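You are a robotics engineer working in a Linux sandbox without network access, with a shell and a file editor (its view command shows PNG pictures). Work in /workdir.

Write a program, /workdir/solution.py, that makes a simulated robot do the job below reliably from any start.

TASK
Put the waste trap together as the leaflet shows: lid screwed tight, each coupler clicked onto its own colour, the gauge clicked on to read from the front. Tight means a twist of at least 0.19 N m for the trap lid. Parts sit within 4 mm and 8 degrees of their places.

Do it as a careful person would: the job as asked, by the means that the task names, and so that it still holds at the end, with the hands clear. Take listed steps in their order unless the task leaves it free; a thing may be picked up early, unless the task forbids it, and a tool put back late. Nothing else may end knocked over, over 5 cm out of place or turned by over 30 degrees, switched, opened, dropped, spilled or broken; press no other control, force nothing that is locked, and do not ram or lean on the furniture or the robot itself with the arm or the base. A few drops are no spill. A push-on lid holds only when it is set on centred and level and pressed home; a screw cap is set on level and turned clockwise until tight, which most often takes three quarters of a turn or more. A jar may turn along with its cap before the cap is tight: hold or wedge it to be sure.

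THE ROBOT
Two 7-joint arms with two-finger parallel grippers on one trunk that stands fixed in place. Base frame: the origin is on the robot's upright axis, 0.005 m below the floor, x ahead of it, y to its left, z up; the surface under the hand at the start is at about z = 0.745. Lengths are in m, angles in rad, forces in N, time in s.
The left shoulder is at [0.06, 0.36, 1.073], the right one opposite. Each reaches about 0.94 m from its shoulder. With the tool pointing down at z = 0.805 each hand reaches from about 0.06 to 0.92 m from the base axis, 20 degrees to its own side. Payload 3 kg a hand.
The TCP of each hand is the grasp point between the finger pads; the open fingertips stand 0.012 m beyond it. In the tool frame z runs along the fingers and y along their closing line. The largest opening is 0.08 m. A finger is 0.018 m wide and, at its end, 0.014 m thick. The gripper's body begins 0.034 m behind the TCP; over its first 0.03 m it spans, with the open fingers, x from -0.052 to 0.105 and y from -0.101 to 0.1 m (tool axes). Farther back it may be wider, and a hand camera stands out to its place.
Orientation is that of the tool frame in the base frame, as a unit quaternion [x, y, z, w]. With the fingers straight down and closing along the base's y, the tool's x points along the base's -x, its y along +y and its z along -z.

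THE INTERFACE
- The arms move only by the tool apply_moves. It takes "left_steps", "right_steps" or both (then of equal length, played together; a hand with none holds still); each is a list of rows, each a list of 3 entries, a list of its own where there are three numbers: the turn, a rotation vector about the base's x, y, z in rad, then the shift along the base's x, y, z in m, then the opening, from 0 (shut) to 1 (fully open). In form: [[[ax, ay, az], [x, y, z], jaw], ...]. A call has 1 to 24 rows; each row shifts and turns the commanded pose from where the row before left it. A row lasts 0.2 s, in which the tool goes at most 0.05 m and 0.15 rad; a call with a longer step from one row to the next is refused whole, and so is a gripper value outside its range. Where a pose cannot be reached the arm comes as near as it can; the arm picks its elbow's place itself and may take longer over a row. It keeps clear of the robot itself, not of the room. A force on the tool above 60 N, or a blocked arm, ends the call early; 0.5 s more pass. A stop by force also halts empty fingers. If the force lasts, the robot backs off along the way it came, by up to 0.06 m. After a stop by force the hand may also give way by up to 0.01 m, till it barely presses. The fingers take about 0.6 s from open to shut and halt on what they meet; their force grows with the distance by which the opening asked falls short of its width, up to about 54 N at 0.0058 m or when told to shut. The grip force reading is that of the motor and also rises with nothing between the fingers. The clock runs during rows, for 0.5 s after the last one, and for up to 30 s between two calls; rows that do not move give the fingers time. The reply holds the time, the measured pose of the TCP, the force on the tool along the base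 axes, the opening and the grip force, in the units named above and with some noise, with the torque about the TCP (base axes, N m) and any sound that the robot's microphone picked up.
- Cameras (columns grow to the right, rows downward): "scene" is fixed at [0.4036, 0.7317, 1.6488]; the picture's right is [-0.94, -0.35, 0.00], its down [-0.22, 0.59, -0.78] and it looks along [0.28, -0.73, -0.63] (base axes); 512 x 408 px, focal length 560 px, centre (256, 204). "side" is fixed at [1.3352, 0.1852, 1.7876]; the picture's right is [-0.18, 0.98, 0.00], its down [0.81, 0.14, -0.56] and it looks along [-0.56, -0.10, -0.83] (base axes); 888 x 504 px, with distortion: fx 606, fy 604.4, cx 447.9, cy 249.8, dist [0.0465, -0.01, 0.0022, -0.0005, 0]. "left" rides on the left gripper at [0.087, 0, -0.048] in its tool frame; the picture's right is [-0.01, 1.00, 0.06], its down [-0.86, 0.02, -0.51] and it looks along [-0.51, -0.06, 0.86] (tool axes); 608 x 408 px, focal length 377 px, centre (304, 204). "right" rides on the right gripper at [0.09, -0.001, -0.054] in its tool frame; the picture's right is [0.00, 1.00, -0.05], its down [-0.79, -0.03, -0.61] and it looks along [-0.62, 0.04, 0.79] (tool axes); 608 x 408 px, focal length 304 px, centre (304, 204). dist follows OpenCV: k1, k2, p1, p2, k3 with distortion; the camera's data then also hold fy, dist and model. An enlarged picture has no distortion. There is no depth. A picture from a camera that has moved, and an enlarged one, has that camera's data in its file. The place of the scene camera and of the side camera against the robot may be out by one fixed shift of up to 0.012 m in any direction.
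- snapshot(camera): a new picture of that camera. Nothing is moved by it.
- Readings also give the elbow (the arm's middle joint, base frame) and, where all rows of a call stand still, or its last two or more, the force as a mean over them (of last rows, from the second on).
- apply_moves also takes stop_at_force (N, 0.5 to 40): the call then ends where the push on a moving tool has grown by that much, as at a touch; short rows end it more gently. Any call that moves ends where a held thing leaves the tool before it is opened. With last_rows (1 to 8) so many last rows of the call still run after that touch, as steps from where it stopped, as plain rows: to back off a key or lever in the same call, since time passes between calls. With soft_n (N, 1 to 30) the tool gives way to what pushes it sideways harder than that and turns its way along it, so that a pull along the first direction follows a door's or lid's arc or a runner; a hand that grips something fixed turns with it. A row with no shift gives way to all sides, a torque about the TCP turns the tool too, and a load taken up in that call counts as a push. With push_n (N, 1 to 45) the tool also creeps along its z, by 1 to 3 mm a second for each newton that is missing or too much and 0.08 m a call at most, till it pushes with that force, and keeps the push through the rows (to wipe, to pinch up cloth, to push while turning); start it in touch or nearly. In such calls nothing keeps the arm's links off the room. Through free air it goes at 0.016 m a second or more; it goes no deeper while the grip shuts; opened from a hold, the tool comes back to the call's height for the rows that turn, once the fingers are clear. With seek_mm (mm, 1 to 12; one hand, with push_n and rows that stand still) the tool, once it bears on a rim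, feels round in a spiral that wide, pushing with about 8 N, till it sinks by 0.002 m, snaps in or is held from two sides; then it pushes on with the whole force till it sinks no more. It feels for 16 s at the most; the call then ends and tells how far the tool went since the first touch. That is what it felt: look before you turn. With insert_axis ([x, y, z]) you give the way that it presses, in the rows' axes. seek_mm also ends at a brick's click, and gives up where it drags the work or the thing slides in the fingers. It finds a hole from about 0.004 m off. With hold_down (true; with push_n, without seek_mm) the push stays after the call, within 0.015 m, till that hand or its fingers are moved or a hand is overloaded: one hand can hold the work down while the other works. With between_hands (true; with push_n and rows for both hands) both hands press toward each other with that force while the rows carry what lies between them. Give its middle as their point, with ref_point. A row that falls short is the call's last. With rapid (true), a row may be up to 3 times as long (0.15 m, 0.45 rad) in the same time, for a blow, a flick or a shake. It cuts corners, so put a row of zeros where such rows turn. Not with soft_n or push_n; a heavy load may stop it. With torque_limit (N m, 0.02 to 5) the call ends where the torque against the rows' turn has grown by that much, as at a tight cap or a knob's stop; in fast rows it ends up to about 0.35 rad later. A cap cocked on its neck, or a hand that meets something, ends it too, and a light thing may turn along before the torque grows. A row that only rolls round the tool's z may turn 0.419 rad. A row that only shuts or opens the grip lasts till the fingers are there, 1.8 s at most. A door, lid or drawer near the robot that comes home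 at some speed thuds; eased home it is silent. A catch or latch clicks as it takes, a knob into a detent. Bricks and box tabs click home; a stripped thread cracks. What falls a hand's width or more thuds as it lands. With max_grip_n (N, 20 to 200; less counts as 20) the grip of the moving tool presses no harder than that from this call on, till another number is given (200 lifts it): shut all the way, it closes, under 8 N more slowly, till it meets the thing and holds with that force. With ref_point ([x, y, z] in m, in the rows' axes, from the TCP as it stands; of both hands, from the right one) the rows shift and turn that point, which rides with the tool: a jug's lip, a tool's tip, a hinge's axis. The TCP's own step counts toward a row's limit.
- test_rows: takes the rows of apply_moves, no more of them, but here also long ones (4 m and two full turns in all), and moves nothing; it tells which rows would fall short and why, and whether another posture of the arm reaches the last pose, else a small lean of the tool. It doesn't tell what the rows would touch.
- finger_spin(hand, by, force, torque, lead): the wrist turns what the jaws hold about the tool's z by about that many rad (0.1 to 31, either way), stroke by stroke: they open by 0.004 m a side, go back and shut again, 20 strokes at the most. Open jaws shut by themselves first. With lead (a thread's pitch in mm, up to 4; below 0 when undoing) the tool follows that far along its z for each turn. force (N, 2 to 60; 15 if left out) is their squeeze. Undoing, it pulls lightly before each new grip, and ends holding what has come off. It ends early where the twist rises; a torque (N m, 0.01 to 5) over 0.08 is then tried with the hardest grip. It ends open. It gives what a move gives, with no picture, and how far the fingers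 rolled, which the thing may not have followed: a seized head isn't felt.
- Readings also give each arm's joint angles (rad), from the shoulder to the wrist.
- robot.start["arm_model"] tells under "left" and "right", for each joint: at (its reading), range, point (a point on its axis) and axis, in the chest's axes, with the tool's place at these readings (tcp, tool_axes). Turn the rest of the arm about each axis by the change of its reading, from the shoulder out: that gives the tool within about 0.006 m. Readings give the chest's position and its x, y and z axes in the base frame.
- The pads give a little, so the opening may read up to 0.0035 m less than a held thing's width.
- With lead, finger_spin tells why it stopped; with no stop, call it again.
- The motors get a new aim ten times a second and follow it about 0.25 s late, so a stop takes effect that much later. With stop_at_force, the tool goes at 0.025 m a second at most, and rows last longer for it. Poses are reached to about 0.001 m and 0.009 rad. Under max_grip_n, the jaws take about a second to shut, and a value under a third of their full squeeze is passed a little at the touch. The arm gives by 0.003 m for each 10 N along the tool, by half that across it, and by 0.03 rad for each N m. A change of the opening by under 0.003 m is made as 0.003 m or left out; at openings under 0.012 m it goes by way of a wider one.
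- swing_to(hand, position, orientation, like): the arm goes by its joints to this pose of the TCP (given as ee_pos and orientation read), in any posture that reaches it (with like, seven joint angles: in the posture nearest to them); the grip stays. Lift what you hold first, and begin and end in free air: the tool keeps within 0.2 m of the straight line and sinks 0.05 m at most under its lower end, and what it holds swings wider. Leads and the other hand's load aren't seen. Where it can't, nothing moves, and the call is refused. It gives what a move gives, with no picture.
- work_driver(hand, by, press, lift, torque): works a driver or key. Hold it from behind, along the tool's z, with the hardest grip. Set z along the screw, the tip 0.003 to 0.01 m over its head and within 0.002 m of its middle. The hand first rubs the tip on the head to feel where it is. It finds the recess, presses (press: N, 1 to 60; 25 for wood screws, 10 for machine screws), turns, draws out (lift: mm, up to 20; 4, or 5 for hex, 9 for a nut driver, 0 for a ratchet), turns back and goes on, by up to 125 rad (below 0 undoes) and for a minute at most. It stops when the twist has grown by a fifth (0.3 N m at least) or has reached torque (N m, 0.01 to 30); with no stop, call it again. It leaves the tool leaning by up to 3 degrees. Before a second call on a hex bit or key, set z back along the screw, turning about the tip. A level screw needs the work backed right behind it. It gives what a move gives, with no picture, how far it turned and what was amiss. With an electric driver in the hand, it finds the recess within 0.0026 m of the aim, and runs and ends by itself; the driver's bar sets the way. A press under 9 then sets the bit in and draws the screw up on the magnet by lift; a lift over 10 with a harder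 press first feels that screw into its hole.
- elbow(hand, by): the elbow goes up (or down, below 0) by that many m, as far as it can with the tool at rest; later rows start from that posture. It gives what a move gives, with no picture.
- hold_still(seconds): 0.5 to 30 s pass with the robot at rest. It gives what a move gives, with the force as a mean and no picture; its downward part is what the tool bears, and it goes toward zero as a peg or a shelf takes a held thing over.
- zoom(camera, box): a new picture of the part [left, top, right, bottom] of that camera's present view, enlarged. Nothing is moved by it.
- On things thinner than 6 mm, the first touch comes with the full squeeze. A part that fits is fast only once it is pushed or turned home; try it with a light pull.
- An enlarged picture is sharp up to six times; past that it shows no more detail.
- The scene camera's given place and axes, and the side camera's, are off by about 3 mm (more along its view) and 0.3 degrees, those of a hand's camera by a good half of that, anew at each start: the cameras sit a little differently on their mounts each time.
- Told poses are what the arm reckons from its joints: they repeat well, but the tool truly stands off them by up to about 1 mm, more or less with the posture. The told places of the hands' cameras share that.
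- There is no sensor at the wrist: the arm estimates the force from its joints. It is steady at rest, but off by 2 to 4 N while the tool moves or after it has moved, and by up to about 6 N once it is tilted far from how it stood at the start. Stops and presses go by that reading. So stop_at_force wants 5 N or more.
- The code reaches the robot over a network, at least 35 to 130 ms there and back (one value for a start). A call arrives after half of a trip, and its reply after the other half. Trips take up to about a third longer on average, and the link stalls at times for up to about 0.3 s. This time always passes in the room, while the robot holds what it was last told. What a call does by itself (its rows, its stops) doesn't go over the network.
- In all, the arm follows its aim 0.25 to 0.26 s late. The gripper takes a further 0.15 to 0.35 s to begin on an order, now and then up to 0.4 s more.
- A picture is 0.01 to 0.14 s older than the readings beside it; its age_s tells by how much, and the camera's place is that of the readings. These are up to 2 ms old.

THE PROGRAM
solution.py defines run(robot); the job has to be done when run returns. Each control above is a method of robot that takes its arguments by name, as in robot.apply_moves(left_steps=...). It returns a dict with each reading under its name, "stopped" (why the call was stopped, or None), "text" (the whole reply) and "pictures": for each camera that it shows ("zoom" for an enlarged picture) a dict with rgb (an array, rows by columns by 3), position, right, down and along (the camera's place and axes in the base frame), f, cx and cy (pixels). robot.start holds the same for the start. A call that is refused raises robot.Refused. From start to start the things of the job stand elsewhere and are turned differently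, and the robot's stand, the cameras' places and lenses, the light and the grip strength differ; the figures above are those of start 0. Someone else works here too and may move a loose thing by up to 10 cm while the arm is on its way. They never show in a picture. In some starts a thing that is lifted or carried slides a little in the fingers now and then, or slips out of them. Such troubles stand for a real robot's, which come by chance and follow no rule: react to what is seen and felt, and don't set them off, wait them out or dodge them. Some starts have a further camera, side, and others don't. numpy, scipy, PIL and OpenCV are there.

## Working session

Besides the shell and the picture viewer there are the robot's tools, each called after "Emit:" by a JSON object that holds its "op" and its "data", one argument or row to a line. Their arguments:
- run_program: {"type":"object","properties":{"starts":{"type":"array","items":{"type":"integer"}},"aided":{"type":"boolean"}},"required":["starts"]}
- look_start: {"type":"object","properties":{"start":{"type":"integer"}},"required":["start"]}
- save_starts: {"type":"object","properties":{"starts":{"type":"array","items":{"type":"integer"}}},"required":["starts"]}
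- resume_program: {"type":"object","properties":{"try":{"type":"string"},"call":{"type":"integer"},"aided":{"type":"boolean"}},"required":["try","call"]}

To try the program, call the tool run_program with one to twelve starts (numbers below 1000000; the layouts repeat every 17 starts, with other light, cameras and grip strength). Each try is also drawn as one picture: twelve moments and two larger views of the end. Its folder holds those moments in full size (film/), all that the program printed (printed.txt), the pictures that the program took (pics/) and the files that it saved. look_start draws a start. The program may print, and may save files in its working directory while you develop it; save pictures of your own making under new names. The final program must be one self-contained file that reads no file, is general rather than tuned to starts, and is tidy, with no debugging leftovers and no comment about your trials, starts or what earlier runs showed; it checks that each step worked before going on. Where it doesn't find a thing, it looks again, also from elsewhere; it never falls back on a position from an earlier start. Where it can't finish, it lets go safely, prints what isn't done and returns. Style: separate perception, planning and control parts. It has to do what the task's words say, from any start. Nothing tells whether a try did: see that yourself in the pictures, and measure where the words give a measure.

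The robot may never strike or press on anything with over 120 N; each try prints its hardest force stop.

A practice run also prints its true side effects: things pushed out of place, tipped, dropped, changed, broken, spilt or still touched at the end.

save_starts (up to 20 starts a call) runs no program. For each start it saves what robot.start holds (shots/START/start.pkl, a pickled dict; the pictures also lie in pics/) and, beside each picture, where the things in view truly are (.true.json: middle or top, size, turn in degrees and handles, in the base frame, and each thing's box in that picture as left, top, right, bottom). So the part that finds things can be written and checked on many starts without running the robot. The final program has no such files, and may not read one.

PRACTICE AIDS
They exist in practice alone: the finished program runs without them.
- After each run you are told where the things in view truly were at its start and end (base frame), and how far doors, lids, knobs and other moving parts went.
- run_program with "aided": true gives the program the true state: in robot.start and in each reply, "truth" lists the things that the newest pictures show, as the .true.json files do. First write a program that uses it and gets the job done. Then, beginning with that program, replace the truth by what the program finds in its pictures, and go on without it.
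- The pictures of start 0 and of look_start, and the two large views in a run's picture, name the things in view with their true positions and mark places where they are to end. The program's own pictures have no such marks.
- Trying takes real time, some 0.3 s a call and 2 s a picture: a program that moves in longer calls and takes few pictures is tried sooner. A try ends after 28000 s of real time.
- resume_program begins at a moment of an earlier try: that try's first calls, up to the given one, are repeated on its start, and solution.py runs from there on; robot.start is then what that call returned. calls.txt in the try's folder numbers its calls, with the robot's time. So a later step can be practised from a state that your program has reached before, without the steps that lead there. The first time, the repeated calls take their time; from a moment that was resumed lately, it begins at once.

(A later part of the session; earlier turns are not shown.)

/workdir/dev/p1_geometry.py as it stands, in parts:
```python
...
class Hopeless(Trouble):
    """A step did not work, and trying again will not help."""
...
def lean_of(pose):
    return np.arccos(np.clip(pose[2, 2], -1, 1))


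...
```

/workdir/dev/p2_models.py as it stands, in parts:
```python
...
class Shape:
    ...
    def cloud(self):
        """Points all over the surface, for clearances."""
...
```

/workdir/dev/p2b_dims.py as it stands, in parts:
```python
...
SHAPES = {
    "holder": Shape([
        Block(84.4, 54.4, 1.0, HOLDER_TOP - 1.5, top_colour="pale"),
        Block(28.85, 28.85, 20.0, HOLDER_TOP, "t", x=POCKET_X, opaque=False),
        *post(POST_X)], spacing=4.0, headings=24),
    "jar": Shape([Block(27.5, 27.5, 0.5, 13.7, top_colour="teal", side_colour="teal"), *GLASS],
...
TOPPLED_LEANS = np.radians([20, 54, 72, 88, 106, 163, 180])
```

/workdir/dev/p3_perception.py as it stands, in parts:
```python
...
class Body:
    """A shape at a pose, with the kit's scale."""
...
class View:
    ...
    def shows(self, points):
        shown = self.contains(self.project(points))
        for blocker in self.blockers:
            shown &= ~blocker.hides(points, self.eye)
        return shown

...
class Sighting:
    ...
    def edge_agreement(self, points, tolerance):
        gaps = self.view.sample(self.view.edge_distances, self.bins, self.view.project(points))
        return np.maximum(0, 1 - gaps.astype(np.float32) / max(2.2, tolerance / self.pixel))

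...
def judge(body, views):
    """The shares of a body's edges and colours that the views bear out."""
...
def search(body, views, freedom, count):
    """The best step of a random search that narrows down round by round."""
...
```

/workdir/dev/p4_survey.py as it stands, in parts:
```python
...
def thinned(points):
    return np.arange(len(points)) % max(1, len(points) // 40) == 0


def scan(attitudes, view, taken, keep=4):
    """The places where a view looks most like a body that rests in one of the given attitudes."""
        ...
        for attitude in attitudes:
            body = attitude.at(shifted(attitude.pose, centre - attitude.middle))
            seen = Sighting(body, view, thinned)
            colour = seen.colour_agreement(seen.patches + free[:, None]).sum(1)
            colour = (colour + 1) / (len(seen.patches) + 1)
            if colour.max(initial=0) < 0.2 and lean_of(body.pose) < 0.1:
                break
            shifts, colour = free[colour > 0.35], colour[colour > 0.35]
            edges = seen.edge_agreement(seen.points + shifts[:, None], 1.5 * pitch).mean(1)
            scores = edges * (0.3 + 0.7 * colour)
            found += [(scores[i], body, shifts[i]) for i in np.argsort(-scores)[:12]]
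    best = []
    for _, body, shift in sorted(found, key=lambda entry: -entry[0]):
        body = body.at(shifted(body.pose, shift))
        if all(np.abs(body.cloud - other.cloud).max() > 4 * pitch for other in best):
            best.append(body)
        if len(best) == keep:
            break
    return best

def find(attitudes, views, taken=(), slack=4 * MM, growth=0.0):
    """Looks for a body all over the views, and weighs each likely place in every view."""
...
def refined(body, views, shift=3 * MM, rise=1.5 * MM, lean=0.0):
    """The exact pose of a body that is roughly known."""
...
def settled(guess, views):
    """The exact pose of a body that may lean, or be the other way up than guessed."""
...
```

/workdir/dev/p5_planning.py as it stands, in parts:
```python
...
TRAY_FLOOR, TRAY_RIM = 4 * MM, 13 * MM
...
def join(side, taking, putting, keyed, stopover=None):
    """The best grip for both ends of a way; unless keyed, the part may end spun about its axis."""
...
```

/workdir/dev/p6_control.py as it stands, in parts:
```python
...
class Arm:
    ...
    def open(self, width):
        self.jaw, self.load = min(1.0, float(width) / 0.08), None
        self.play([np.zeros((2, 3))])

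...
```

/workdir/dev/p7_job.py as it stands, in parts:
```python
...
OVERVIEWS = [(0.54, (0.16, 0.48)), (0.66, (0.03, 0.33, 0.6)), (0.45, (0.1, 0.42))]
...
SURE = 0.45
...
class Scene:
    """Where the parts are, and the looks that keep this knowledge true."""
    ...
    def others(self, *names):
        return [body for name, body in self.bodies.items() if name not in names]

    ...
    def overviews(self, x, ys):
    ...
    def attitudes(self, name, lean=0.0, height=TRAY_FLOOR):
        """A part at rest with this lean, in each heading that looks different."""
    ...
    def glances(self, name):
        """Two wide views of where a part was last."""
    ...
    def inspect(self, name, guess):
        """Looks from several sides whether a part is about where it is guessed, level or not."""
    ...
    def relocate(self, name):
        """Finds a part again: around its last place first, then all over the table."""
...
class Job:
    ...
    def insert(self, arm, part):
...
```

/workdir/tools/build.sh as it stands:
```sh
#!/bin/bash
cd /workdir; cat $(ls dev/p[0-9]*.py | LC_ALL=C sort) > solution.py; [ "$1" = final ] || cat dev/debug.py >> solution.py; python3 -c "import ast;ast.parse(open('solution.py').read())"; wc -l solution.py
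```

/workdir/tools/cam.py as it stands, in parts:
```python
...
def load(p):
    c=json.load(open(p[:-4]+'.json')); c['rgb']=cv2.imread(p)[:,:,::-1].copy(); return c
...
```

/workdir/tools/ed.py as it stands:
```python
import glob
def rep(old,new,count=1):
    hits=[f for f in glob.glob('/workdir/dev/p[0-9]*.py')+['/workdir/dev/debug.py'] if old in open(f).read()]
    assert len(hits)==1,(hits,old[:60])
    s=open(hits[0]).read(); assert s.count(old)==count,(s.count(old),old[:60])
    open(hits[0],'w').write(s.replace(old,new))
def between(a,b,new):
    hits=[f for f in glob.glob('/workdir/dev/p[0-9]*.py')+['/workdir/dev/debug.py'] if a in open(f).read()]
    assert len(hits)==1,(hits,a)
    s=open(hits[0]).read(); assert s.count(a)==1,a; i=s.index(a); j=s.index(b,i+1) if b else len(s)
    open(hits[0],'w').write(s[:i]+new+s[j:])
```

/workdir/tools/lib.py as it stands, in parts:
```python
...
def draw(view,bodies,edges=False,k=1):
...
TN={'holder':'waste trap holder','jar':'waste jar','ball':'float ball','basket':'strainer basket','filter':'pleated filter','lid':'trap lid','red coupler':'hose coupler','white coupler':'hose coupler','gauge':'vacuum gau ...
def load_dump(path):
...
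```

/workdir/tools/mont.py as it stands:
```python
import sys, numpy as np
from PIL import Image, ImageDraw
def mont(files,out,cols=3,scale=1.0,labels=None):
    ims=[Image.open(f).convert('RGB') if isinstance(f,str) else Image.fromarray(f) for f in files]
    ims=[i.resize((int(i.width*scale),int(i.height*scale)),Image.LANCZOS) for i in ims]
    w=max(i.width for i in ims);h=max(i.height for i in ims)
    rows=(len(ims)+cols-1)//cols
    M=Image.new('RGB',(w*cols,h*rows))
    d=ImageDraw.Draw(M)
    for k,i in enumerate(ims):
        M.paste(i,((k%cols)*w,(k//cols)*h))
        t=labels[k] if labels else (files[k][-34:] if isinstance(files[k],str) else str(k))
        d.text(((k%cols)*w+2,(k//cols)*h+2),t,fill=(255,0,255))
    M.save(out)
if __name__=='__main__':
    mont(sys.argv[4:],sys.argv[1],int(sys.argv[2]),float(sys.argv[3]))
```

```bash
cd /workdir && cat > tmp/w4.py <<'EOF'
import sys,os; sys.path.insert(0,'/workdir/tools')
from lib import *
for f in sorted(glob.glob('runs/0[3-9]*/d*search*.pkl')):
    s=os.path.dirname(f)+'/s'+os.path.basename(f)[1:5]+'.pkl'
    n,b,V,t,d=load_dump(f)
    print(f[5:],os.path.exists(s),n,len(V),(np.round(t['centre']-b.middle,3),t['tilt'],[bool(v.shows(np.array([t['centre']]))[0]) for v in V]) if t else None)
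EOF
python3 tmp/w4.py
```

```text
037_start200/d0051_search2.pkl True red coupler 2 (array([-0.063, -0.058, -0.   ]), 0, [False, False])
037_start200/d0097_search2.pkl True red coupler 2 (array([ 0.02 ,  0.014, -0.01 ]), 90, [True, True])
037_start200/d0180_search2.pkl True red coupler 2 (array([-0.012,  0.009, -0.002]), 0, [True, True])
037_start200/d0204_search2.pkl True ball 2 (array([-0.028, -0.022, -0.   ]), 0, [True, True])
037_start200/d0229_search2.pkl True gauge 2 (array([-0.02 , -0.056,  0.002]), 51, [True, True])
037_start200/d0293_search2.pkl True basket 2 (array([ 0.003, -0.061, -0.001]), 0, [True, True])
037_start200/d0319_search2.pkl True jar 2 (array([ 0.01 ,  0.097, -0.   ]), 0, [True, True])
037_start200/d0343_search2.pkl True filter 2 (array([-0.024,  0.014, -0.001]), 0, [True, True])
037_start201/d0061_search2.pkl True lid 2 (array([-0.014, -0.052, -0.001]), 0, [True, True])
037_start201/d0096_search2.pkl True basket 2 (array([-0.014, -0.068, -0.001]), 0, [True, True])
037_start201/d0121_search2.pkl True filter 2 (array([-0.073,  0.059, -0.006]), 90, [True, True])
037_start201/d0194_search2.pkl True jar 2 (array([ 0.118,  0.049, -0.021]), 100, [True, True])
037_start201/d0202_search4.pkl True jar 4 (array([ 0.118,  0.049, -0.021]), 100, [True, True, False, True])
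037_start201/d0228_search6.pkl True jar 6 (array([ 0.118,  0.049, -0.021]), 100, [True, False, True, True, True, False])
037_start201/d0244_search4.pkl True jar 4 (array([ 0.118,  0.049, -0.021]), 100, [True, False, True, True])
037_start201/d0283_search2.pkl True ball 2 (array([ 0.066,  0.361, -0.005]), 109, [False, False])
037_start201/d0291_search4.pkl True ball 4 (array([ 0.066,  0.361, -0.005]), 109, [True, True, True, False])
037_start201/d0316_search2.pkl True gauge 2 (array([-0.016, -0.055, -0.   ]), 0, [True, True])
037_start202/d0064_search2.pkl True basket 2 (array([ 0.007, -0.03 , -0.   ]), 0, [True, True])
037_start202/d0089_search2.pkl True jar 2 (array([-0.002,  0.045,  0.   ]), 0, [True, True])
037_start202/d0114_search2.pkl True ball 2 (array([-0.082, -0.072, -0.001]), 109, [True, True])
037_start202/d0138_search2.pkl True filter 2 (array([-0.053,  0.028,  0.   ]), 0, [True, True])
037_start202/d0163_search2.pkl True white coupler 2 (array([-0.057,  0.032,  0.   ]), 0, [False, False])
037_start202/d0229_search2.pkl True lid 2 (array([ 0.024, -0.054,  0.004]), 8, [True, True])
037_start203/d0053_search2.pkl True ball 2 (array([-0.033, -0.048,  0.004]), 26, [True, True])
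037_start203/d0087_search2.pkl True lid 2 (array([ 0.013, -0.064, -0.   ]), 0, [True, True])
037_start203/d0113_search2.pkl True basket 2 (array([ 0.015, -0.059, -0.   ]), 0, [True, True])
037_start203/d0137_search2.pkl True jar 2 (array([0.005, 0.014, 0.048]), 0, [True, True])
037_start203/d0189_search4.pkl True jar 4 (array([-0.008, -0.106,  0.003]), 15, [True, True, True, False])
037_start203/d0260_search2.pkl True gauge 2 (array([ 0.008, -0.057, -0.001]), 0, [True, True])
037_start203/d0285_search2.pkl True white coupler 2 (array([-0.056, -0.019, -0.001]), 0, [True, True])
037_start206/d0053_search2.pkl True ball 2 (array([-0.02 , -0.022,  0.004]), 1, [True, True])
037_start206/d0079_search2.pkl True lid 2 (array([ 0.007, -0.055, -0.   ]), 0, [True, True])
037_start206/d0103_search2.pkl True jar 2 (array([-0.001,  0.06 , -0.   ]), 0, [True, True])
037_start206/d0128_search2.pkl True red coupler 2 (array([-0.021,  0.001, -0.008]), 92, [True, True])
037_start206/d0189_search2.pkl True basket 2 (array([ 0.005, -0.028, -0.   ]), 0, [True, True])
037_start206/d0222_search2.pkl True gauge 2 (array([ 0.066, -0.026, -0.   ]), 180, [True, True])
037_start210/d0051_search2.pkl True white coupler 2 (array([-0.01 , -0.007, -0.001]), 0, [True, True])
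037_start210/d0134_search2.pkl True white coupler 2 (array([ 0.008, -0.004, -0.002]), 0, [True, True])
037_start210/d0160_search2.pkl True lid 2 (array([ 0.034, -0.136, -0.   ]), 162, [True, True])
037_start210/d0235_search2.pkl True lid 2 (array([-0.005, -0.001, -0.012]), 180, [True, True])
037_start210/d0260_search2.pkl True basket 2 (array([ 0.012, -0.06 , -0.001]), 0, [True, True])
037_start210/d0279_search2.pkl True red coupler 2 (array([ 0.05 , -0.042, -0.001]), 0, [True, True])
037_start210/d0303_search2.pkl True red coupler 2 (array([-0.049, -0.024, -0.009]), 90, [True, True])
037_start210/d0352_search2.pkl True red coupler 2 (array([ 0.007, -0.004, -0.003]), 0, [True, True])
037_start210/d0377_search2.pkl True filter 2 (array([-0.05 ,  0.027, -0.   ]), 0, [True, True])
037_start210/d0401_search2.pkl True ball 2 (array([-0.019, -0.023,  0.003]), 3, [True, True])
037_start243/d0051_search2.pkl True white coupler 2 (array([-0.058, -0.015, -0.   ]), 0, [True, True])
037_start243/d0076_search2.pkl True gauge 2 (array([-0.004, -0.045, -0.   ]), 0, [True, True])
037_start243/d0102_search2.pkl True jar 2 (array([-0.004,  0.045, -0.   ]), 0, [True, True])
037_start243/d0136_search2.pkl True lid 2 (array([-0.002, -0.05 ,  0.004]), 8, [True, True])
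037_start243/d0203_search2.pkl True ball 2 (array([-0.05 , -0.001, -0.001]), 65, [True, True])
037_start243/d0228_search2.pkl True basket 2 (array([ 0.003, -0.062, -0.001]), 0, [True, True])
037_start244/d0053_search2.pkl True jar 2 (array([-0.004,  0.053,  0.   ]), 0, [True, True])
037_start244/d0072_search2.pkl True filter 2 (array([0.038, 0.036, 0.   ]), 0, [True, True])
037_start244/d0096_search2.pkl True filter 2 (array([-0.038,  0.041,  0.   ]), 0, [True, True])
037_start244/d0123_search2.pkl True gauge 2 (array([ 0.005, -0.028, -0.   ]), 0, [True, True])
037_start244/d0147_search2.pkl True white coupler 2 (array([-0.043, -0.019, -0.008]), 90, [True, True])
038_start104/d0112_search2.pkl True basket 2 (array([-0.006,  0.06 , -0.002]), 84, [True, True])
038_start117/d0059_search2.pkl True jar 2 (array([-0.063,  0.   , -0.001]), 0, [True, True])
038_start118/d0327_search2.pkl True red coupler 2 (array([ 0.047, -0.022,  0.   ]), 0, [True, True])
038_start120/d0074_search2.pkl True jar 2 (array([-0.051, -0.08 , -0.001]), 0, [True, True])
038_start120/d0137_search4.pkl True jar 4 (array([-0.051, -0.08 , -0.001]), 0, [True, False, True, True])
038_start121/d0313_search2.pkl True gauge 2 (array([ 0.021,  0.078, -0.   ]), 0, [True, True])
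038_start122/d0059_search2.pkl True jar 2 (array([-0.071,  0.   ,  0.001]), 0, [True, True])
038_start127/d0336_search2.pkl True gauge 2 (array([-0.017,  0.07 ,  0.001]), 51, [True, True])
038_start127/d0402_search4.pkl True gauge 4 (array([-0.017,  0.07 ,  0.001]), 51, [True, False, True, False])
```

```bash
cd /workdir && cat > tmp/w5.py <<'EOF'
import sys,os; os.environ['OMP_NUM_THREADS']='1'; os.environ['OPENBLAS_NUM_THREADS']='1'; sys.path.insert(0,'/workdir/tools')
from lib import *
from multiprocessing import Pool
cv2.setNumThreads(1)
def one(f):
    s=os.path.dirname(f)+'/s'+os.path.basename(f)[1:5]+'.pkl'
    n,b,V,t,d=load_dump(f)
    if n=='ball' or not t or (t['tilt']<5 and len(sys.argv)<2): return
    bodies,table=pickle.load(open(s,'rb')); t0=time.time()
    sc=Scene({}); sc.bodies={k:Body(SHAPES[k],p,x) for k,(p,x) in bodies.items()}; sc.table=table; sc.scale=b.scale
    taken=sc.others(n)
    for v in V: v.blockers[1:]=taken
    F=[find(sc.attitudes(n,l,TRAY_FLOOR/2),V,taken) for l in [0.0,*TOPPLED_LEANS]]
    F.sort(key=lambda e:0.02*lean_of(e.body.pose)-e.quality)
    return '%s %s tilt %d t%.0f: '%(f[5:-4],n,t['tilt'],time.time()-t0)+' | '.join('%s%d q%.2f e%.2f d%.0f'%('*' if np.linalg.norm(e.body.middle-t['centre'])<0.015 else '',np.degrees(lean_of(e.body.pose))+.5,e.quality,e.edges,100*np.linalg.norm(e.body.middle-b.middle)) for e in F[:4])
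with Pool(2) as p:
    for r in p.imap(one,sys.argv[1:] or sorted(glob.glob('runs/0[3-9]*/d*search2.pkl'))):
        if r: print(r,flush=True)
EOF
timeout 570 python3 tmp/w5.py
```

```text
037_start200/d0097_search2 red coupler tilt 90 t70: *88 q0.75 e0.75 d2 | *106 q0.64 e0.64 d2 | 72 q0.56 e0.56 d1 | 20 q0.50 e0.50 d2
037_start200/d0229_search2 gauge tilt 51 t39: *54 q0.86 e0.86 d6 | *20 q0.70 e0.70 d6 | *0 q0.60 e0.60 d6 | *72 q0.56 e0.56 d6
037_start201/d0121_search2 filter tilt 90 t42: *88 q0.85 e0.85 d9 | *106 q0.75 e0.75 d9 | *72 q0.61 e0.61 d10 | *163 q0.45 e0.45 d10
037_start201/d0194_search2 jar tilt 100 t14: 106 q0.41 e0.41 d12 | *88 q0.38 e0.38 d13 | 54 q0.32 e0.32 d7 | 20 q0.30 e0.30 d10
037_start202/d0229_search2 lid tilt 8 t30: *0 q0.70 e0.70 d6 | *180 q0.65 e0.65 d6 | *163 q0.60 e0.60 d5 | *20 q0.53 e0.53 d6
037_start206/d0128_search2 red coupler tilt 92 t52: *88 q0.62 e0.62 d2 | *106 q0.60 e0.60 d3 | *54 q0.58 e0.58 d2 | *72 q0.52 e0.52 d2
037_start206/d0222_search2 gauge tilt 180 t40: *180 q0.83 e0.83 d7 | *163 q0.67 e0.67 d7 | *0 q0.58 e0.76 d6 | 54 q0.56 e0.58 d36
037_start210/d0160_search2 lid tilt 162 t31: *163 q0.82 e0.82 d14 | *20 q0.61 e0.61 d14 | 72 q0.51 e0.51 d13 | *88 q0.49 e0.49 d14
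037_start210/d0235_search2 lid tilt 180 t44: *180 q0.89 e0.89 d1 | *0 q0.65 e0.67 d1 | *163 q0.64 e0.64 d1 | 106 q0.51 e0.51 d1
037_start210/d0303_search2 red coupler tilt 90 t66: *88 q0.61 e0.61 d5 | *163 q0.58 e0.58 d7 | *106 q0.55 e0.55 d6 | *54 q0.49 e0.49 d7
037_start243/d0136_search2 lid tilt 8 t28: *0 q0.68 e0.68 d5 | *180 q0.65 e0.65 d5 | *163 q0.61 e0.61 d5 | *20 q0.53 e0.53 d5
037_start244/d0147_search2 white coupler tilt 90 t113: *106 q0.60 e0.60 d5 | *88 q0.59 e0.59 d4 | *72 q0.54 e0.54 d4 | *20 q0.51 e0.51 d4
038_start104/d0112_search2 basket tilt 84 t22: *88 q0.48 e0.53 d6 | *106 q0.42 e0.42 d6 | *72 q0.39 e0.43 d6 | 54 q0.29 e0.29 d14
038_start127/d0336_search2 gauge tilt 51 t65: 54 q0.54 e0.54 d35 | 72 q0.53 e0.53 d18 | 20 q0.47 e0.47 d38 | 106 q0.48 e0.48 d17
```

```bash
cd /workdir && cat > tmp/w6.py <<'EOF'
import sys,os; sys.path.insert(0,'/workdir/tools')
from lib import *
f='runs/038_start127/d0336_search2.pkl'
s=os.path.dirname(f)+'/s'+os.path.basename(f)[1:5]+'.pkl'
n,b,V,t,d=load_dump(f)
n2,b2,V2,_,_=load_dump('runs/038_start127/d0410_insp.pkl'); g=settled(b2,V2).body
bodies,table=pickle.load(open(s,'rb'))
sc=Scene({}); sc.bodies={k:Body(SHAPES[k],p,x) for k,(p,x) in bodies.items()}; sc.table=table; sc.scale=b.scale
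taken=sc.others(n)
for v in V: v.blockers[1:]=taken
print(judge(g,V).edges,judge(g,V).colour,g.middle,g.cloud[:,2].min()-table)
A=sc.attitudes(n,TOPPLED_LEANS[1],TRAY_FLOOR/2)
C=[scan(A,v,taken) for v in V]
print([[np.round(c.middle-g.middle,3) for c in x] for x in C])
mont([draw(v,c,k=1.3) for v,c in zip(V,C)],'tmp/a.png',2)
EOF
python3 tmp/w6.py
```

```text
0.7288732394366197 0.923728813559322 [0.6438 0.0843 0.7613] -3.678839982945714e-05
[[array([-0.159, -0.199,  0.002]), array([-0.169, -0.202,  0.002]), array([-0.174, -0.361,  0.002]), array([-0.182, -0.205,  0.002])], [array([-0.154, -0.138,  0.002]), array([-0.123, -0.13 ,  0.002]), array([-0.139, -0.31 ,  0.002]), array([-0.131, -0.297,  0.002])]]
```

View /workdir/tmp/a.png

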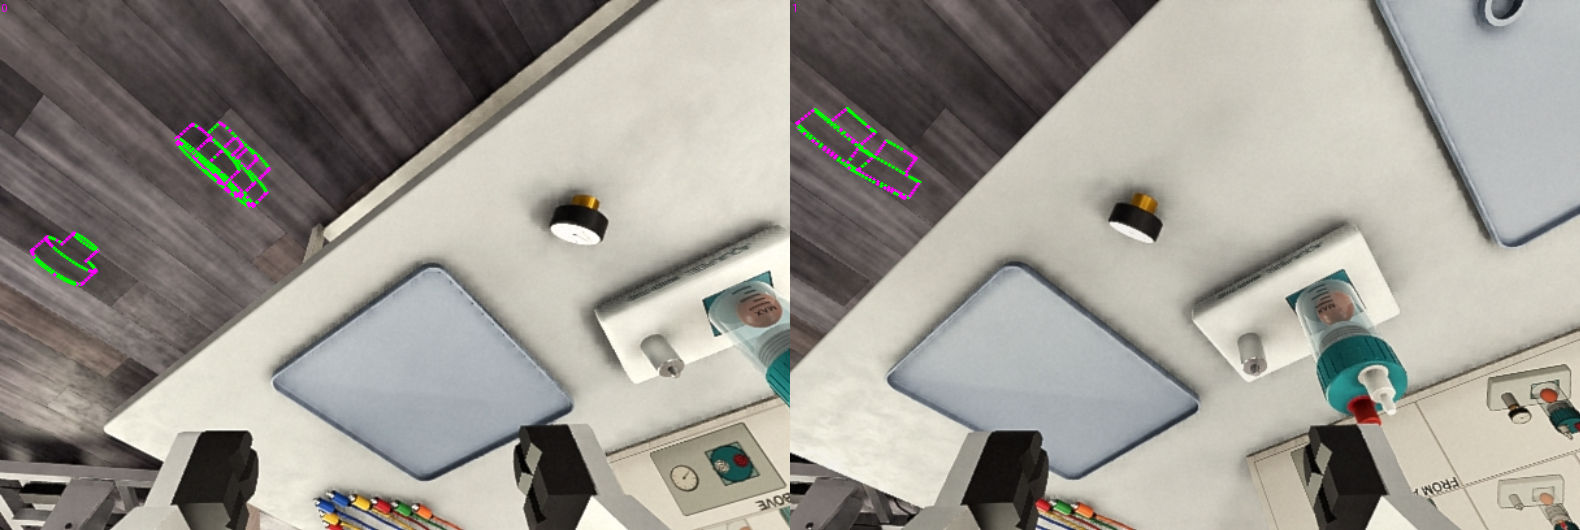

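```bash
cd /workdir && python3 - <<'EOF'
import sys; sys.path.insert(0,'/workdir/tools')
from ed import *
rep('''            edges = seen.edge_agreement(seen.points + shifts[:, None], 1.5 * pitch).mean(1)
            scores = edges * (0.3 + 0.7 * colour)
''','''            edges = seen.edge_agreement(seen.points + shifts[:, None], 1.5 * pitch).mean(1)
            chance = seen.edge_agreement(seen.points + grid[thinned(grid), None], 1.5 * pitch).mean()
            scores = (edges - chance) / (1 - 0.5 * chance) * (0.3 + 0.7 * colour)
''')
EOF
python3 tmp/w6.py
cat > tmp/w7.py <<'EOF'
import sys,os; os.environ['OMP_NUM_THREADS']='1'; os.environ['OPENBLAS_NUM_THREADS']='1'; sys.path.insert(0,'/workdir/tools')
from lib import *
from multiprocessing import Pool
cv2.setNumThreads(1)
def one(f):
    s=os.path.dirname(f)+'/s'+os.path.basename(f)[1:5]+'.pkl'
    n,b,V,t,d=load_dump(f)
    if not t or (t['tilt']>=5 and n!='ball'): return
    bodies,table=pickle.load(open(s,'rb')); t0=time.time()
    sc=Scene({}); sc.bodies={k:Body(SHAPES[k],p,x) for k,(p,x) in bodies.items()}; sc.table=table; sc.scale=b.scale
    taken=sc.others(n)
    for v in V: v.blockers[1:]=taken
    e=find(sc.attitudes(n),V,taken)
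    ok=min(np.linalg.norm(e.body.middle-x['centre']) for x in d['truth'] if x['name']==TN[n])<0.015
    return '.' if ok and e.quality>0.5 else '\n%s %s ok %s q%.2f\n'%(f[5:-4],n,ok,e.quality)
with Pool(2) as p:
    for r in p.imap(one,sorted(glob.glob('runs/0[3-9]*/d*search2.pkl'))):
        if r: print(r,end='',flush=True)
EOF
timeout 200 python3 tmp/w7.py; timeout 360 python3 tmp/w5.py
```

```text
0.7288732394366197 0.923728813559322 [0.6438 0.0843 0.7613] -3.678839982945714e-05
[[array([-0.   ,  0.001,  0.002]), array([-0.131, -0.174,  0.002]), array([-0.136,  0.023,  0.002]), array([-0.121, -0.059,  0.002])], [array([-0.003,  0.001,  0.002]), array([-0.121, -0.277,  0.002]), array([0.092, 0.013, 0.002]), array([-0.123, -0.284,  0.002])]]

037_start200/d0051_search2 red coupler ok True q0.36
.......
037_start201/d0283_search2 ball ok False q0.00
.....
037_start202/d0163_search2 white coupler ok False q0.49
...
037_start203/d0137_search2 jar ok False q0.40
......
037_start210/d0051_search2 white coupler ok False q0.43
.................
038_start120/d0074_search2 jar ok False q0.67
..037_start200/d0097_search2 red coupler tilt 90 t72: *88 q0.75 e0.75 d2 | *106 q0.64 e0.64 d2 | 72 q0.56 e0.56 d1 | 20 q0.50 e0.50 d2
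037_start200/d0229_search2 gauge tilt 51 t39: *54 q0.86 e0.86 d6 | *20 q0.70 e0.70 d6 | *0 q0.60 e0.60 d6 | *72 q0.56 e0.56 d6
037_start201/d0121_search2 filter tilt 90 t44: *88 q0.85 e0.85 d9 | *106 q0.75 e0.75 d9 | *72 q0.61 e0.61 d10 | 20 q0.45 e0.45 d70
037_start201/d0194_search2 jar tilt 100 t15: 106 q0.41 e0.41 d12 | *88 q0.38 e0.38 d13 | 54 q0.32 e0.32 d7 | 20 q0.30 e0.30 d10
037_start202/d0229_search2 lid tilt 8 t30: *0 q0.70 e0.70 d6 | *180 q0.66 e0.66 d6 | *163 q0.60 e0.60 d5 | *20 q0.53 e0.53 d6
037_start206/d0128_search2 red coupler tilt 92 t51: *88 q0.62 e0.62 d2 | *106 q0.60 e0.60 d3 | *54 q0.58 e0.58 d2 | *72 q0.52 e0.52 d2
037_start206/d0222_search2 gauge tilt 180 t40: *180 q0.83 e0.83 d7 | *163 q0.67 e0.67 d7 | *0 q0.58 e0.76 d6 | 54 q0.56 e0.58 d36
037_start210/d0160_search2 lid tilt 162 t31: *163 q0.82 e0.82 d14 | *20 q0.61 e0.61 d14 | 72 q0.51 e0.51 d13 | *88 q0.49 e0.49 d14
037_start210/d0235_search2 lid tilt 180 t43: *180 q0.89 e0.89 d1 | *0 q0.65 e0.67 d1 | *163 q0.64 e0.64 d1 | 106 q0.51 e0.51 d1
037_start210/d0303_search2 red coupler tilt 90 t65: *88 q0.61 e0.61 d5 | *163 q0.58 e0.58 d7 | *106 q0.55 e0.55 d6 | *54 q0.49 e0.49 d7
037_start243/d0136_search2 lid tilt 8 t27: *0 q0.68 e0.68 d5 | *180 q0.65 e0.65 d5 | *163 q0.61 e0.61 d5 | *20 q0.53 e0.53 d5
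037_start244/d0147_search2 white coupler tilt 90 t117: *106 q0.60 e0.60 d5 | *88 q0.59 e0.59 d4 | *72 q0.54 e0.54 d4 | *20 q0.51 e0.51 d4
038_start104/d0112_search2 basket tilt 84 t22: *88 q0.48 e0.53 d6 | *106 q0.42 e0.42 d6 | *72 q0.39 e0.43 d6 | *163 q0.32 e0.32 d6
038_start127/d0336_search2 gauge tilt 51 t69: *54 q0.72 e0.72 d7 | 72 q0.53 e0.53 d18 | 163 q0.50 e0.50 d62 | 0 q0.40 e0.40 d61
```

```bash
cd /workdir && python3 - <<'EOF'
import sys; sys.path.insert(0,'/workdir/tools')
from ed import *
between('    def relocate(self, name):','    def free_spots','''    def relocate(self, name):
        """Finds a part again: at its last place, else around there, else all over the table."""
        views = self.glances(name)
        found = refined(self.bodies[name], views)
        if found.quality > 0.8 * SURE:
            if self.inspect(name, found.body):
                return
            views = self.glances(name)
        if self.search(name, views):
            return
        if not any(self.search(name, self.overviews(*viewpoints)) for viewpoints in OVERVIEWS):
            raise Hopeless(f"the {name} is not to be found")

''')
EOF
tools/build.sh; cat tools/sum.sh
```

```text
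2072 solution.py
#!/bin/bash
# summary of a run number
for d in $(ls -d /workdir/runs/$1_start* | sort -V); do echo "== $(basename $d) (L$(( ${d##*start} % 17 ))): $(grep -c CHECK $d/log.txt) checks; $(grep END $d/log.txt); $(grep -o 'tight with [0-9.]*' $d/printed.txt); $(tail -1 $d/printed.txt)"; grep -E "TROUBLE|INSPECT|Traceback|thud|crack" $d/log.txt | grep -v "INSPECT holder True" | cut -c1-${2:-130} | head -${3:-8}; done
```

Emit:
{"op": "run_program", "data": {
  "starts": [300,301,302,303,304,305,306,307,308,309,310,311]
}}

```text
start 300: the program ran to its end; ended at 606 s after 370 calls; force stops 0; side effects: none; picture: runs/041_start300/film.png
truly, at the start (base frame, m): waste trap holder middle [0.805, -0.005, 0.776], turned -111.0 degrees; waste jar middle [0.817, 0.28, 0.796], turned -84.0 degrees; float ball middle [0.699, 0.173, 0.765], turned -87.0 degrees; strainer basket middle [0.822, 0.179, 0.77], turned -87.0 degrees; pleated filter middle [0.694, 0.275, 0.768], turned -87.0 degrees; trap lid middle [0.839, -0.264, 0.763], turned -87.0 degrees; hose coupler middle [0.72, -0.26, 0.761], turned -87.0 degrees; hose coupler middle [0.723, -0.316, 0.761], turned -87.0 degrees; vacuum gauge middle [0.829, -0.361, 0.761], turned -87.0 degrees; fittings tray middle [0.784, -0.313, 0.747], turned -87.0 degrees; jar tray middle [0.758, 0.227, 0.747], turned -87.0 degrees
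truly, at the end (base frame, m): waste trap holder middle [0.802, -0.004, 0.776], turned -115.0 degrees; waste jar middle [0.814, 0.023, 0.804], turned -115.0 degrees; float ball middle [0.808, 0.02, 0.783], turned 99.0 degrees; strainer basket middle [0.814, 0.024, 0.84], turned -151.0 degrees; pleated filter middle [0.815, 0.025, 0.841], turned 105.0 degrees; trap lid middle [0.814, 0.023, 0.861], turned -32.0 degrees; hose coupler middle [0.8, 0.032, 0.886], turned 90.0 degrees; hose coupler middle [0.828, 0.015, 0.886], turned 100.0 degrees; vacuum gauge middle [0.78, -0.052, 0.818], turned -116.0 degrees
The lid is tight with 0.43 N m.
The waste trap is together.

start 301: the program ran to its end; ended at 785 s after 460 calls; force stops 0; side effects: none; picture: runs/041_start301/film.png
truly, at the start (base frame, m): waste trap holder middle [0.831, -0.145, 0.779], turned -76.0 degrees; waste jar middle [0.912, 0.148, 0.798], turned -99.0 degrees; float ball middle [0.769, 0.074, 0.768], turned -102.0 degrees; strainer basket middle [0.89, 0.048, 0.773], turned -102.0 degrees; pleated filter middle [0.791, 0.174, 0.771], turned -102.0 degrees; trap lid middle [0.797, -0.365, 0.766], turned -103.0 degrees; hose coupler middle [0.684, -0.328, 0.764], turned -103.0 degrees; hose coupler middle [0.671, -0.382, 0.764], turned -103.0 degrees; vacuum gauge middle [0.761, -0.456, 0.764], turned -103.0 degrees; fittings tray middle [0.731, -0.397, 0.751], turned -103.0 degrees; jar tray middle [0.84, 0.111, 0.751], turned -102.0 degrees
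truly, at the end (base frame, m): waste trap holder middle [0.827, -0.151, 0.779], turned -84.0 degrees; waste jar middle [0.825, -0.121, 0.806], turned 6.0 degrees; float ball middle [0.829, -0.124, 0.785], turned 36.0 degrees; strainer basket middle [0.825, -0.12, 0.84], turned -35.0 degrees; pleated filter middle [0.824, -0.12, 0.842], turned -139.0 degrees; trap lid middle [0.825, -0.121, 0.861], turned -142.0 degrees; hose coupler middle [0.837, -0.112, 0.885], turned 62.0 degrees; hose coupler middle [0.812, -0.131, 0.885], turned 74.0 degrees; vacuum gauge middle [0.833, -0.202, 0.819], turned -84.0 degrees; fittings tray middle [0.731, -0.397, 0.751], turned -103.0 degrees
The lid is tight with 0.56 N m.
The waste trap is together.

start 302: the program ran to its end; ended at 630 s after 376 calls; force stops 0; side effects: none; picture: runs/041_start302/film.png
truly, at the start (base frame, m): waste trap holder middle [0.821, -0.006, 0.779], turned -80.0 degrees; waste jar middle [0.813, 0.342, 0.8], turned -86.0 degrees; float ball middle [0.69, 0.234, 0.767], turned -89.0 degrees; strainer basket middle [0.816, 0.238, 0.773], turned -89.0 degrees; pleated filter middle [0.688, 0.338, 0.77], turned -89.0 degrees; trap lid middle [0.829, -0.201, 0.766], turned -92.0 degrees; hose coupler middle [0.708, -0.187, 0.763], turned -92.0 degrees; hose coupler middle [0.706, -0.243, 0.763], turned -92.0 degrees; vacuum gauge middle [0.81, -0.3, 0.763], turned -92.0 degrees; fittings tray middle [0.769, -0.246, 0.748], turned -92.0 degrees; jar tray middle [0.752, 0.288, 0.748], turned -89.0 degrees
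truly, at the end (base frame, m): waste trap holder middle [0.821, -0.006, 0.779], turned -80.0 degrees; waste jar middle [0.815, 0.025, 0.809], turned -81.0 degrees; float ball middle [0.819, 0.026, 0.787], turned 90.0 degrees; strainer basket middle [0.815, 0.026, 0.846], turned 9.0 degrees; pleated filter middle [0.815, 0.027, 0.848], turned 67.0 degrees; trap lid middle [0.815, 0.025, 0.869], turned 85.0 degrees; hose coupler middle [0.814, 0.008, 0.895], turned 102.0 degrees; hose coupler middle [0.817, 0.042, 0.895], turned 120.0 degrees; vacuum gauge middle [0.83, -0.061, 0.823], turned -81.0 degrees
The lid is tight with 0.76 N m.
The waste trap is together.

start 303: the program ran to its end; ended at 897 s after 396 calls; force stops 0; side effects: trap basket on the floor; picture: runs/041_start303/film.png
truly, at the start (base frame, m): waste trap holder middle [0.833, -0.186, 0.782], turned -78.0 degrees; waste jar middle [0.896, 0.117, 0.8], turned -98.0 degrees; float ball middle [0.751, 0.037, 0.771], turned -101.0 degrees; strainer basket middle [0.875, 0.013, 0.776], turned -101.0 degrees; pleated filter middle [0.771, 0.141, 0.774], turned -101.0 degrees; trap lid middle [0.798, -0.384, 0.769], turned -98.0 degrees; hose coupler middle [0.679, -0.356, 0.767], turned -98.0 degrees; hose coupler middle [0.671, -0.414, 0.767], turned -98.0 degrees; vacuum gauge middle [0.769, -0.482, 0.767], turned -98.0 degrees; fittings tray middle [0.733, -0.423, 0.754], turned -98.0 degrees; blue plug middle [0.776, -0.675, 0.754], turned 73.0 degrees; yellow plug middle [0.804, -0.663, 0.754], turned 74.0 degrees; blue plug middle [0.772, -0.701, 0.754], turned 72.0 degrees; red plug middle [0.831, -0.652, 0.754], turned -86.0 degrees
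truly, at the end (base frame, m): waste trap holder middle [0.833, -0.186, 0.782], turned -78.0 degrees; waste jar middle [0.827, -0.157, 0.808], turned -78.0 degrees; float ball middle [0.828, -0.163, 0.788], turned -166.0 degrees; strainer basket middle [0.258, -0.053, 0.032], turned -177.0 degrees; pleated filter middle [0.771, 0.141, 0.774], turned -101.0 degrees; trap lid middle [0.798, -0.384, 0.769], turned -98.0 degrees; hose coupler middle [0.679, -0.356, 0.767], turned -98.0 degrees; hose coupler middle [0.671, -0.414, 0.767], turned -98.0 degrees; vacuum gauge middle [0.769, -0.482, 0.767], turned -98.0 degrees; fittings tray middle [0.733, -0.423, 0.754], turned -98.0 degrees
basket: it slipped out of the fingers
Stopped: the basket is not to be found
Not done: basket, filter, lid, red coupler, white coupler, gauge.

start 304: the program ran to its end; ended at 683 s after 399 calls; force stops 0; side effects: none; picture: runs/041_start304/film.png
truly, at the start (base frame, m): waste trap holder middle [0.748, 0.267, 0.772], turned -43.0 degrees; waste jar middle [0.704, 0.597, 0.791], turned -75.0 degrees; float ball middle [0.599, 0.47, 0.761], turned -78.0 degrees; strainer basket middle [0.725, 0.496, 0.766], turned -78.0 degrees; pleated filter middle [0.578, 0.571, 0.764], turned -78.0 degrees; trap lid middle [0.811, 0.057, 0.759], turned -78.0 degrees; hose coupler middle [0.688, 0.041, 0.757], turned -78.0 degrees; hose coupler middle [0.699, -0.014, 0.757], turned -78.0 degrees; vacuum gauge middle [0.816, -0.042, 0.757], turned -78.0 degrees; jar tray middle [0.652, 0.534, 0.743], turned -78.0 degrees; fittings tray middle [0.762, -0.001, 0.743], turned -78.0 degrees
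truly, at the end (base frame, m): waste trap holder middle [0.748, 0.267, 0.772], turned -44.0 degrees; waste jar middle [0.727, 0.288, 0.799], turned -46.0 degrees; float ball middle [0.729, 0.294, 0.778], turned -138.0 degrees; strainer basket middle [0.727, 0.286, 0.834], turned -93.0 degrees; pleated filter middle [0.728, 0.286, 0.835], turned -104.0 degrees; trap lid middle [0.727, 0.288, 0.855], turned 178.0 degrees; hose coupler middle [0.742, 0.287, 0.879], turned -51.0 degrees; hose coupler middle [0.711, 0.288, 0.879], turned -21.0 degrees; vacuum gauge middle [0.785, 0.231, 0.812], turned -44.0 degrees; jar tray middle [0.652, 0.534, 0.743], turned -78.0 degrees
jar: it slipped out of the fingers
The lid is tight with 0.55 N m.
The waste trap is together.

start 305: the program ran to its end; ended at 701 s after 418 calls; force stops 0; side effects: none; picture: runs/041_start305/film.png
truly, at the start (base frame, m): waste trap holder middle [0.817, 0.142, 0.767], turned -65.0 degrees; waste jar middle [0.746, 0.464, 0.786], turned -74.0 degrees; float ball middle [0.653, 0.334, 0.757], turned -77.0 degrees; strainer basket middle [0.77, 0.361, 0.762], turned -77.0 degrees; pleated filter middle [0.628, 0.437, 0.759], turned -77.0 degrees; trap lid middle [0.877, -0.058, 0.755], turned -85.0 degrees; hose coupler middle [0.76, -0.058, 0.752], turned -85.0 degrees; hose coupler middle [0.765, -0.116, 0.752], turned -85.0 degrees; vacuum gauge middle [0.872, -0.16, 0.752], turned -85.0 degrees; jar tray middle [0.699, 0.399, 0.739], turned -77.0 degrees; fittings tray middle [0.825, -0.11, 0.739], turned -85.0 degrees
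truly, at the end (base frame, m): waste trap holder middle [0.817, 0.142, 0.767], turned -65.0 degrees; waste jar middle [0.805, 0.17, 0.794], turned -66.0 degrees; float ball middle [0.807, 0.176, 0.774], turned -70.0 degrees; strainer basket middle [0.805, 0.17, 0.828], turned -23.0 degrees; pleated filter middle [0.804, 0.17, 0.83], turned -31.0 degrees; trap lid middle [0.805, 0.17, 0.849], turned -150.0 degrees; hose coupler middle [0.819, 0.178, 0.873], turned -5.0 degrees; hose coupler middle [0.792, 0.162, 0.873], turned 15.0 degrees; vacuum gauge middle [0.839, 0.096, 0.807], turned -65.0 degrees; jar tray middle [0.699, 0.399, 0.739], turned -77.0 degrees
The lid is tight with 0.52 N m.
The waste trap is together.

start 306: the program ran to its end; ended at 1046 s after 558 calls; force stops 0; side effects: none; picture: runs/041_start306/film.png
truly, at the start (base frame, m): waste trap holder middle [0.792, -0.277, 0.779], turned -84.0 degrees; waste jar middle [0.906, 0.068, 0.798], turned -102.0 degrees; float ball middle [0.761, -0.005, 0.769], turned -105.0 degrees; strainer basket middle [0.878, -0.037, 0.774], turned -105.0 degrees; pleated filter middle [0.789, 0.1, 0.771], turned -105.0 degrees; trap lid middle [0.766, -0.467, 0.767], turned -105.0 degrees; hose coupler middle [0.656, -0.428, 0.764], turned -105.0 degrees; hose coupler middle [0.641, -0.485, 0.764], turned -105.0 degrees; vacuum gauge middle [0.727, -0.564, 0.764], turned -105.0 degrees; fittings tray middle [0.7, -0.501, 0.751], turned -105.0 degrees
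truly, at the end (base frame, m): waste trap holder middle [0.791, -0.277, 0.779], turned -85.0 degrees; waste jar middle [0.789, -0.248, 0.806], turned -85.0 degrees; float ball middle [0.788, -0.251, 0.785], turned 138.0 degrees; strainer basket middle [0.789, -0.247, 0.84], turned -158.0 degrees; pleated filter middle [0.79, -0.246, 0.842], turned 107.0 degrees; trap lid middle [0.789, -0.248, 0.861], turned -142.0 degrees; hose coupler middle [0.802, -0.239, 0.885], turned -37.0 degrees; hose coupler middle [0.777, -0.258, 0.885], turned -88.0 degrees; vacuum gauge middle [0.796, -0.328, 0.819], turned -85.0 degrees; fittings tray middle [0.699, -0.5, 0.751], turned -105.0 degrees
basket: it slipped out of the fingers
The lid is tight with 0.38 N m.
gauge: it slipped out of the fingers
The waste trap is together.

start 307: the program ran to its end; ended at 1117 s after 590 calls; force stops 0; side effects: trap red was dropped, not set down; picture: runs/041_start307/film.png
truly, at the start (base frame, m): waste trap holder middle [0.816, -0.241, 0.765], turned -106.0 degrees; waste jar middle [0.9, 0.086, 0.784], turned -101.0 degrees; float ball middle [0.756, 0.009, 0.755], turned -104.0 degrees; strainer basket middle [0.873, -0.02, 0.76], turned -104.0 degrees; pleated filter middle [0.782, 0.116, 0.757], turned -104.0 degrees; trap lid middle [0.773, -0.417, 0.753], turned -104.0 degrees; hose coupler middle [0.662, -0.38, 0.751], turned -104.0 degrees; hose coupler middle [0.648, -0.438, 0.751], turned -104.0 degrees; vacuum gauge middle [0.735, -0.515, 0.751], turned -104.0 degrees; fittings tray middle [0.707, -0.452, 0.737], turned -104.0 degrees
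truly, at the end (base frame, m): waste trap holder middle [0.816, -0.241, 0.765], turned -106.0 degrees; waste jar middle [0.759, -0.124, 0.76], turned 119.0 degrees; float ball middle [0.751, -0.128, 0.751], turned 132.0 degrees; strainer basket middle [0.789, -0.107, 0.759], turned -16.0 degrees; pleated filter middle [0.79, -0.107, 0.757], turned -58.0 degrees; trap lid middle [0.807, -0.097, 0.76], turned -61.0 degrees; hose coupler middle [0.819, -0.234, 0.756], turned -58.0 degrees; hose coupler middle [0.648, -0.438, 0.751], turned -104.0 degrees; vacuum gauge middle [0.735, -0.515, 0.751], turned -104.0 degrees; fittings tray middle [0.707, -0.452, 0.737], turned -104.0 degrees
The lid is tight with 0.77 N m.
red coupler: it did not click
red coupler: the fingers did not close on it
red coupler: it did not click
red coupler: it did not click
red coupler: it does not go in
Stopped: the red coupler does not click
Not done: red coupler, white coupler, gauge.

start 308: the program ran to its end; ended at 620 s after 373 calls; force stops 0; side effects: none; picture: runs/041_start308/film.png
truly, at the start (base frame, m): waste trap holder middle [0.777, 0.228, 0.768], turned -87.0 degrees; waste jar middle [0.768, 0.51, 0.787], turned -79.0 degrees; float ball middle [0.655, 0.388, 0.758], turned -82.0 degrees; strainer basket middle [0.783, 0.406, 0.763], turned -82.0 degrees; pleated filter middle [0.64, 0.492, 0.76], turned -82.0 degrees; trap lid middle [0.84, -0.018, 0.756], turned -82.0 degrees; hose coupler middle [0.716, -0.025, 0.754], turned -82.0 degrees; hose coupler middle [0.723, -0.081, 0.754], turned -82.0 degrees; vacuum gauge middle [0.838, -0.119, 0.754], turned -82.0 degrees; fittings tray middle [0.787, -0.073, 0.741], turned -82.0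 degrees; jar tray middle [0.712, 0.449, 0.741], turned -82.0 degrees; blue plug middle [0.903, -0.291, 0.741], turned 90.0 degrees; yellow plug middle [0.925, -0.272, 0.741], turned 91.0 degrees; blue plug middle [0.906, -0.317, 0.741], turned 90.0 degrees; red plug middle [0.948, -0.253, 0.741], turned -66.0 degrees; green plug middle [0.971, -0.233, 0.741], turned -77.0 degrees
truly, at the end (base frame, m): waste trap holder middle [0.775, 0.228, 0.768], turned -89.0 degrees; waste jar middle [0.775, 0.257, 0.794], turned -91.0 degrees; float ball middle [0.78, 0.259, 0.774], turned -85.0 degrees; strainer basket middle [0.775, 0.258, 0.828], turned -90.0 degrees; pleated filter middle [0.776, 0.259, 0.829], turned -102.0 degrees; trap lid middle [0.775, 0.257, 0.848], turned 117.0 degrees; hose coupler middle [0.782, 0.243, 0.872], turned 4.0 degrees; hose coupler middle [0.768, 0.27, 0.872], turned 55.0 degrees; vacuum gauge middle [0.776, 0.179, 0.807], turned -89.0 degrees; jar tray middle [0.712, 0.449, 0.741], turned -82.0 degrees
The lid is tight with 0.47 N m.
The waste trap is together.

start 309: the program ran to its end; ended at 534 s after 309 calls; force stops 0; side effects: none; picture: runs/041_start309/film.png
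truly, at the start (base frame, m): waste trap holder middle [0.789, -0.141, 0.767], turned -96.0 degrees; waste jar middle [0.863, 0.125, 0.785], turned -100.0 degrees; float ball middle [0.718, 0.05, 0.756], turned -103.0 degrees; strainer basket middle [0.84, 0.022, 0.761], turned -103.0 degrees; pleated filter middle [0.741, 0.153, 0.759], turned -103.0 degrees; trap lid middle [0.742, -0.4, 0.755], turned -115.0 degrees; hose coupler middle [0.637, -0.339, 0.752], turned -115.0 degrees; hose coupler middle [0.612, -0.391, 0.752], turned -115.0 degrees; vacuum gauge middle [0.685, -0.485, 0.752], turned -115.0 degrees; fittings tray middle [0.669, -0.418, 0.74], turned -115.0 degrees; jar tray middle [0.791, 0.087, 0.74], turned -103.0 degrees
truly, at the end (base frame, m): waste trap holder middle [0.789, -0.14, 0.767], turned -97.0 degrees; waste jar middle [0.792, -0.112, 0.792], turned -99.0 degrees; float ball middle [0.793, -0.112, 0.773], turned -122.0 degrees; strainer basket middle [0.792, -0.113, 0.825], turned -115.0 degrees; pleated filter middle [0.792, -0.112, 0.827], turned -36.0 degrees; trap lid middle [0.792, -0.112, 0.845], turned -68.0 degrees; hose coupler middle [0.786, -0.098, 0.868], turned -173.0 degrees; hose coupler middle [0.798, -0.126, 0.868], turned -173.0 degrees; vacuum gauge middle [0.783, -0.189, 0.805], turned -95.0 degrees; fittings tray middle [0.669, -0.418, 0.74], turned -115.0 degrees; blue plug middle [0.703, -0.672, 0.741], turned 74.0 degrees
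The lid is tight with 0.68 N m.
The waste trap is together.

start 310: the program ran to its end; ended at 701 s after 413 calls; force stops 0; side effects: none; picture: runs/041_start310/film.png
truly, at the start (base frame, m): waste trap holder middle [0.784, 0.148, 0.77], turned -46.0 degrees; waste jar middle [0.744, 0.45, 0.789], turned -78.0 degrees; float ball middle [0.634, 0.328, 0.759], turned -81.0 degrees; strainer basket middle [0.76, 0.347, 0.764], turned -81.0 degrees; pleated filter middle [0.618, 0.431, 0.761], turned -81.0 degrees; trap lid middle [0.817, -0.091, 0.757], turned -81.0 degrees; hose coupler middle [0.695, -0.101, 0.754], turned -81.0 degrees; hose coupler middle [0.704, -0.157, 0.754], turned -81.0 degrees; vacuum gauge middle [0.819, -0.192, 0.754], turned -81.0 degrees; fittings tray middle [0.767, -0.147, 0.741], turned -81.0 degrees; jar tray middle [0.689, 0.389, 0.741], turned -81.0 degrees
truly, at the end (base frame, m): waste trap holder middle [0.784, 0.148, 0.77], turned -46.0 degrees; waste jar middle [0.762, 0.17, 0.797], turned -46.0 degrees; float ball middle [0.757, 0.175, 0.776], turned -84.0 degrees; strainer basket middle [0.762, 0.17, 0.833], turned -97.0 degrees; pleated filter middle [0.762, 0.171, 0.834], turned -101.0 degrees; trap lid middle [0.762, 0.17, 0.854], turned -61.0 degrees; hose coupler middle [0.754, 0.184, 0.879], turned -173.0 degrees; hose coupler middle [0.704, -0.157, 0.754], turned -81.0 degrees; vacuum gauge middle [0.819, -0.192, 0.754], turned -81.0 degrees; jar tray middle [0.689, 0.389, 0.741], turned -81.0 degrees
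The lid is tight with 0.39 N m.
red coupler: it did not click
red coupler: it did not click
red coupler: it did not click
Stopped: the red coupler does not click
Not done: red coupler, white coupler, gauge.

start 311: the program ran to its end; ended at 632 s after 375 calls; force stops 0; side effects: none; picture: runs/041_start311/film.png
truly, at the start (base frame, m): waste trap holder middle [0.804, 0.064, 0.768], turned -90.0 degrees; waste jar middle [0.793, 0.35, 0.788], turned -85.0 degrees; float ball middle [0.673, 0.239, 0.755], turned -88.0 degrees; strainer basket middle [0.796, 0.244, 0.761], turned -88.0 degrees; pleated filter middle [0.669, 0.346, 0.758], turned -88.0 degrees; trap lid middle [0.8, -0.199, 0.754], turned -90.0 degrees; hose coupler middle [0.681, -0.19, 0.751], turned -90.0 degrees; hose coupler middle [0.681, -0.248, 0.751], turned -90.0 degrees; vacuum gauge middle [0.786, -0.301, 0.751], turned -90.0 degrees; jar tray middle [0.733, 0.295, 0.736], turned -88.0 degrees; fittings tray middle [0.743, -0.248, 0.736], turned -90.0 degrees
truly, at the end (base frame, m): waste trap holder middle [0.804, 0.064, 0.768], turned -90.0 degrees; waste jar middle [0.803, 0.097, 0.797], turned -91.0 degrees; float ball middle [0.802, 0.105, 0.775], turned 26.0 degrees; strainer basket middle [0.804, 0.098, 0.835], turned 32.0 degrees; pleated filter middle [0.804, 0.097, 0.836], turned -7.0 degrees; trap lid middle [0.803, 0.097, 0.857], turned 24.0 degrees; hose coupler middle [0.787, 0.09, 0.884], turned -166.0 degrees; hose coupler middle [0.819, 0.104, 0.884], turned 172.0 degrees; vacuum gauge middle [0.804, 0.008, 0.812], turned -90.0 degrees
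The lid is tight with 0.42 N m.
The waste trap is together.
```

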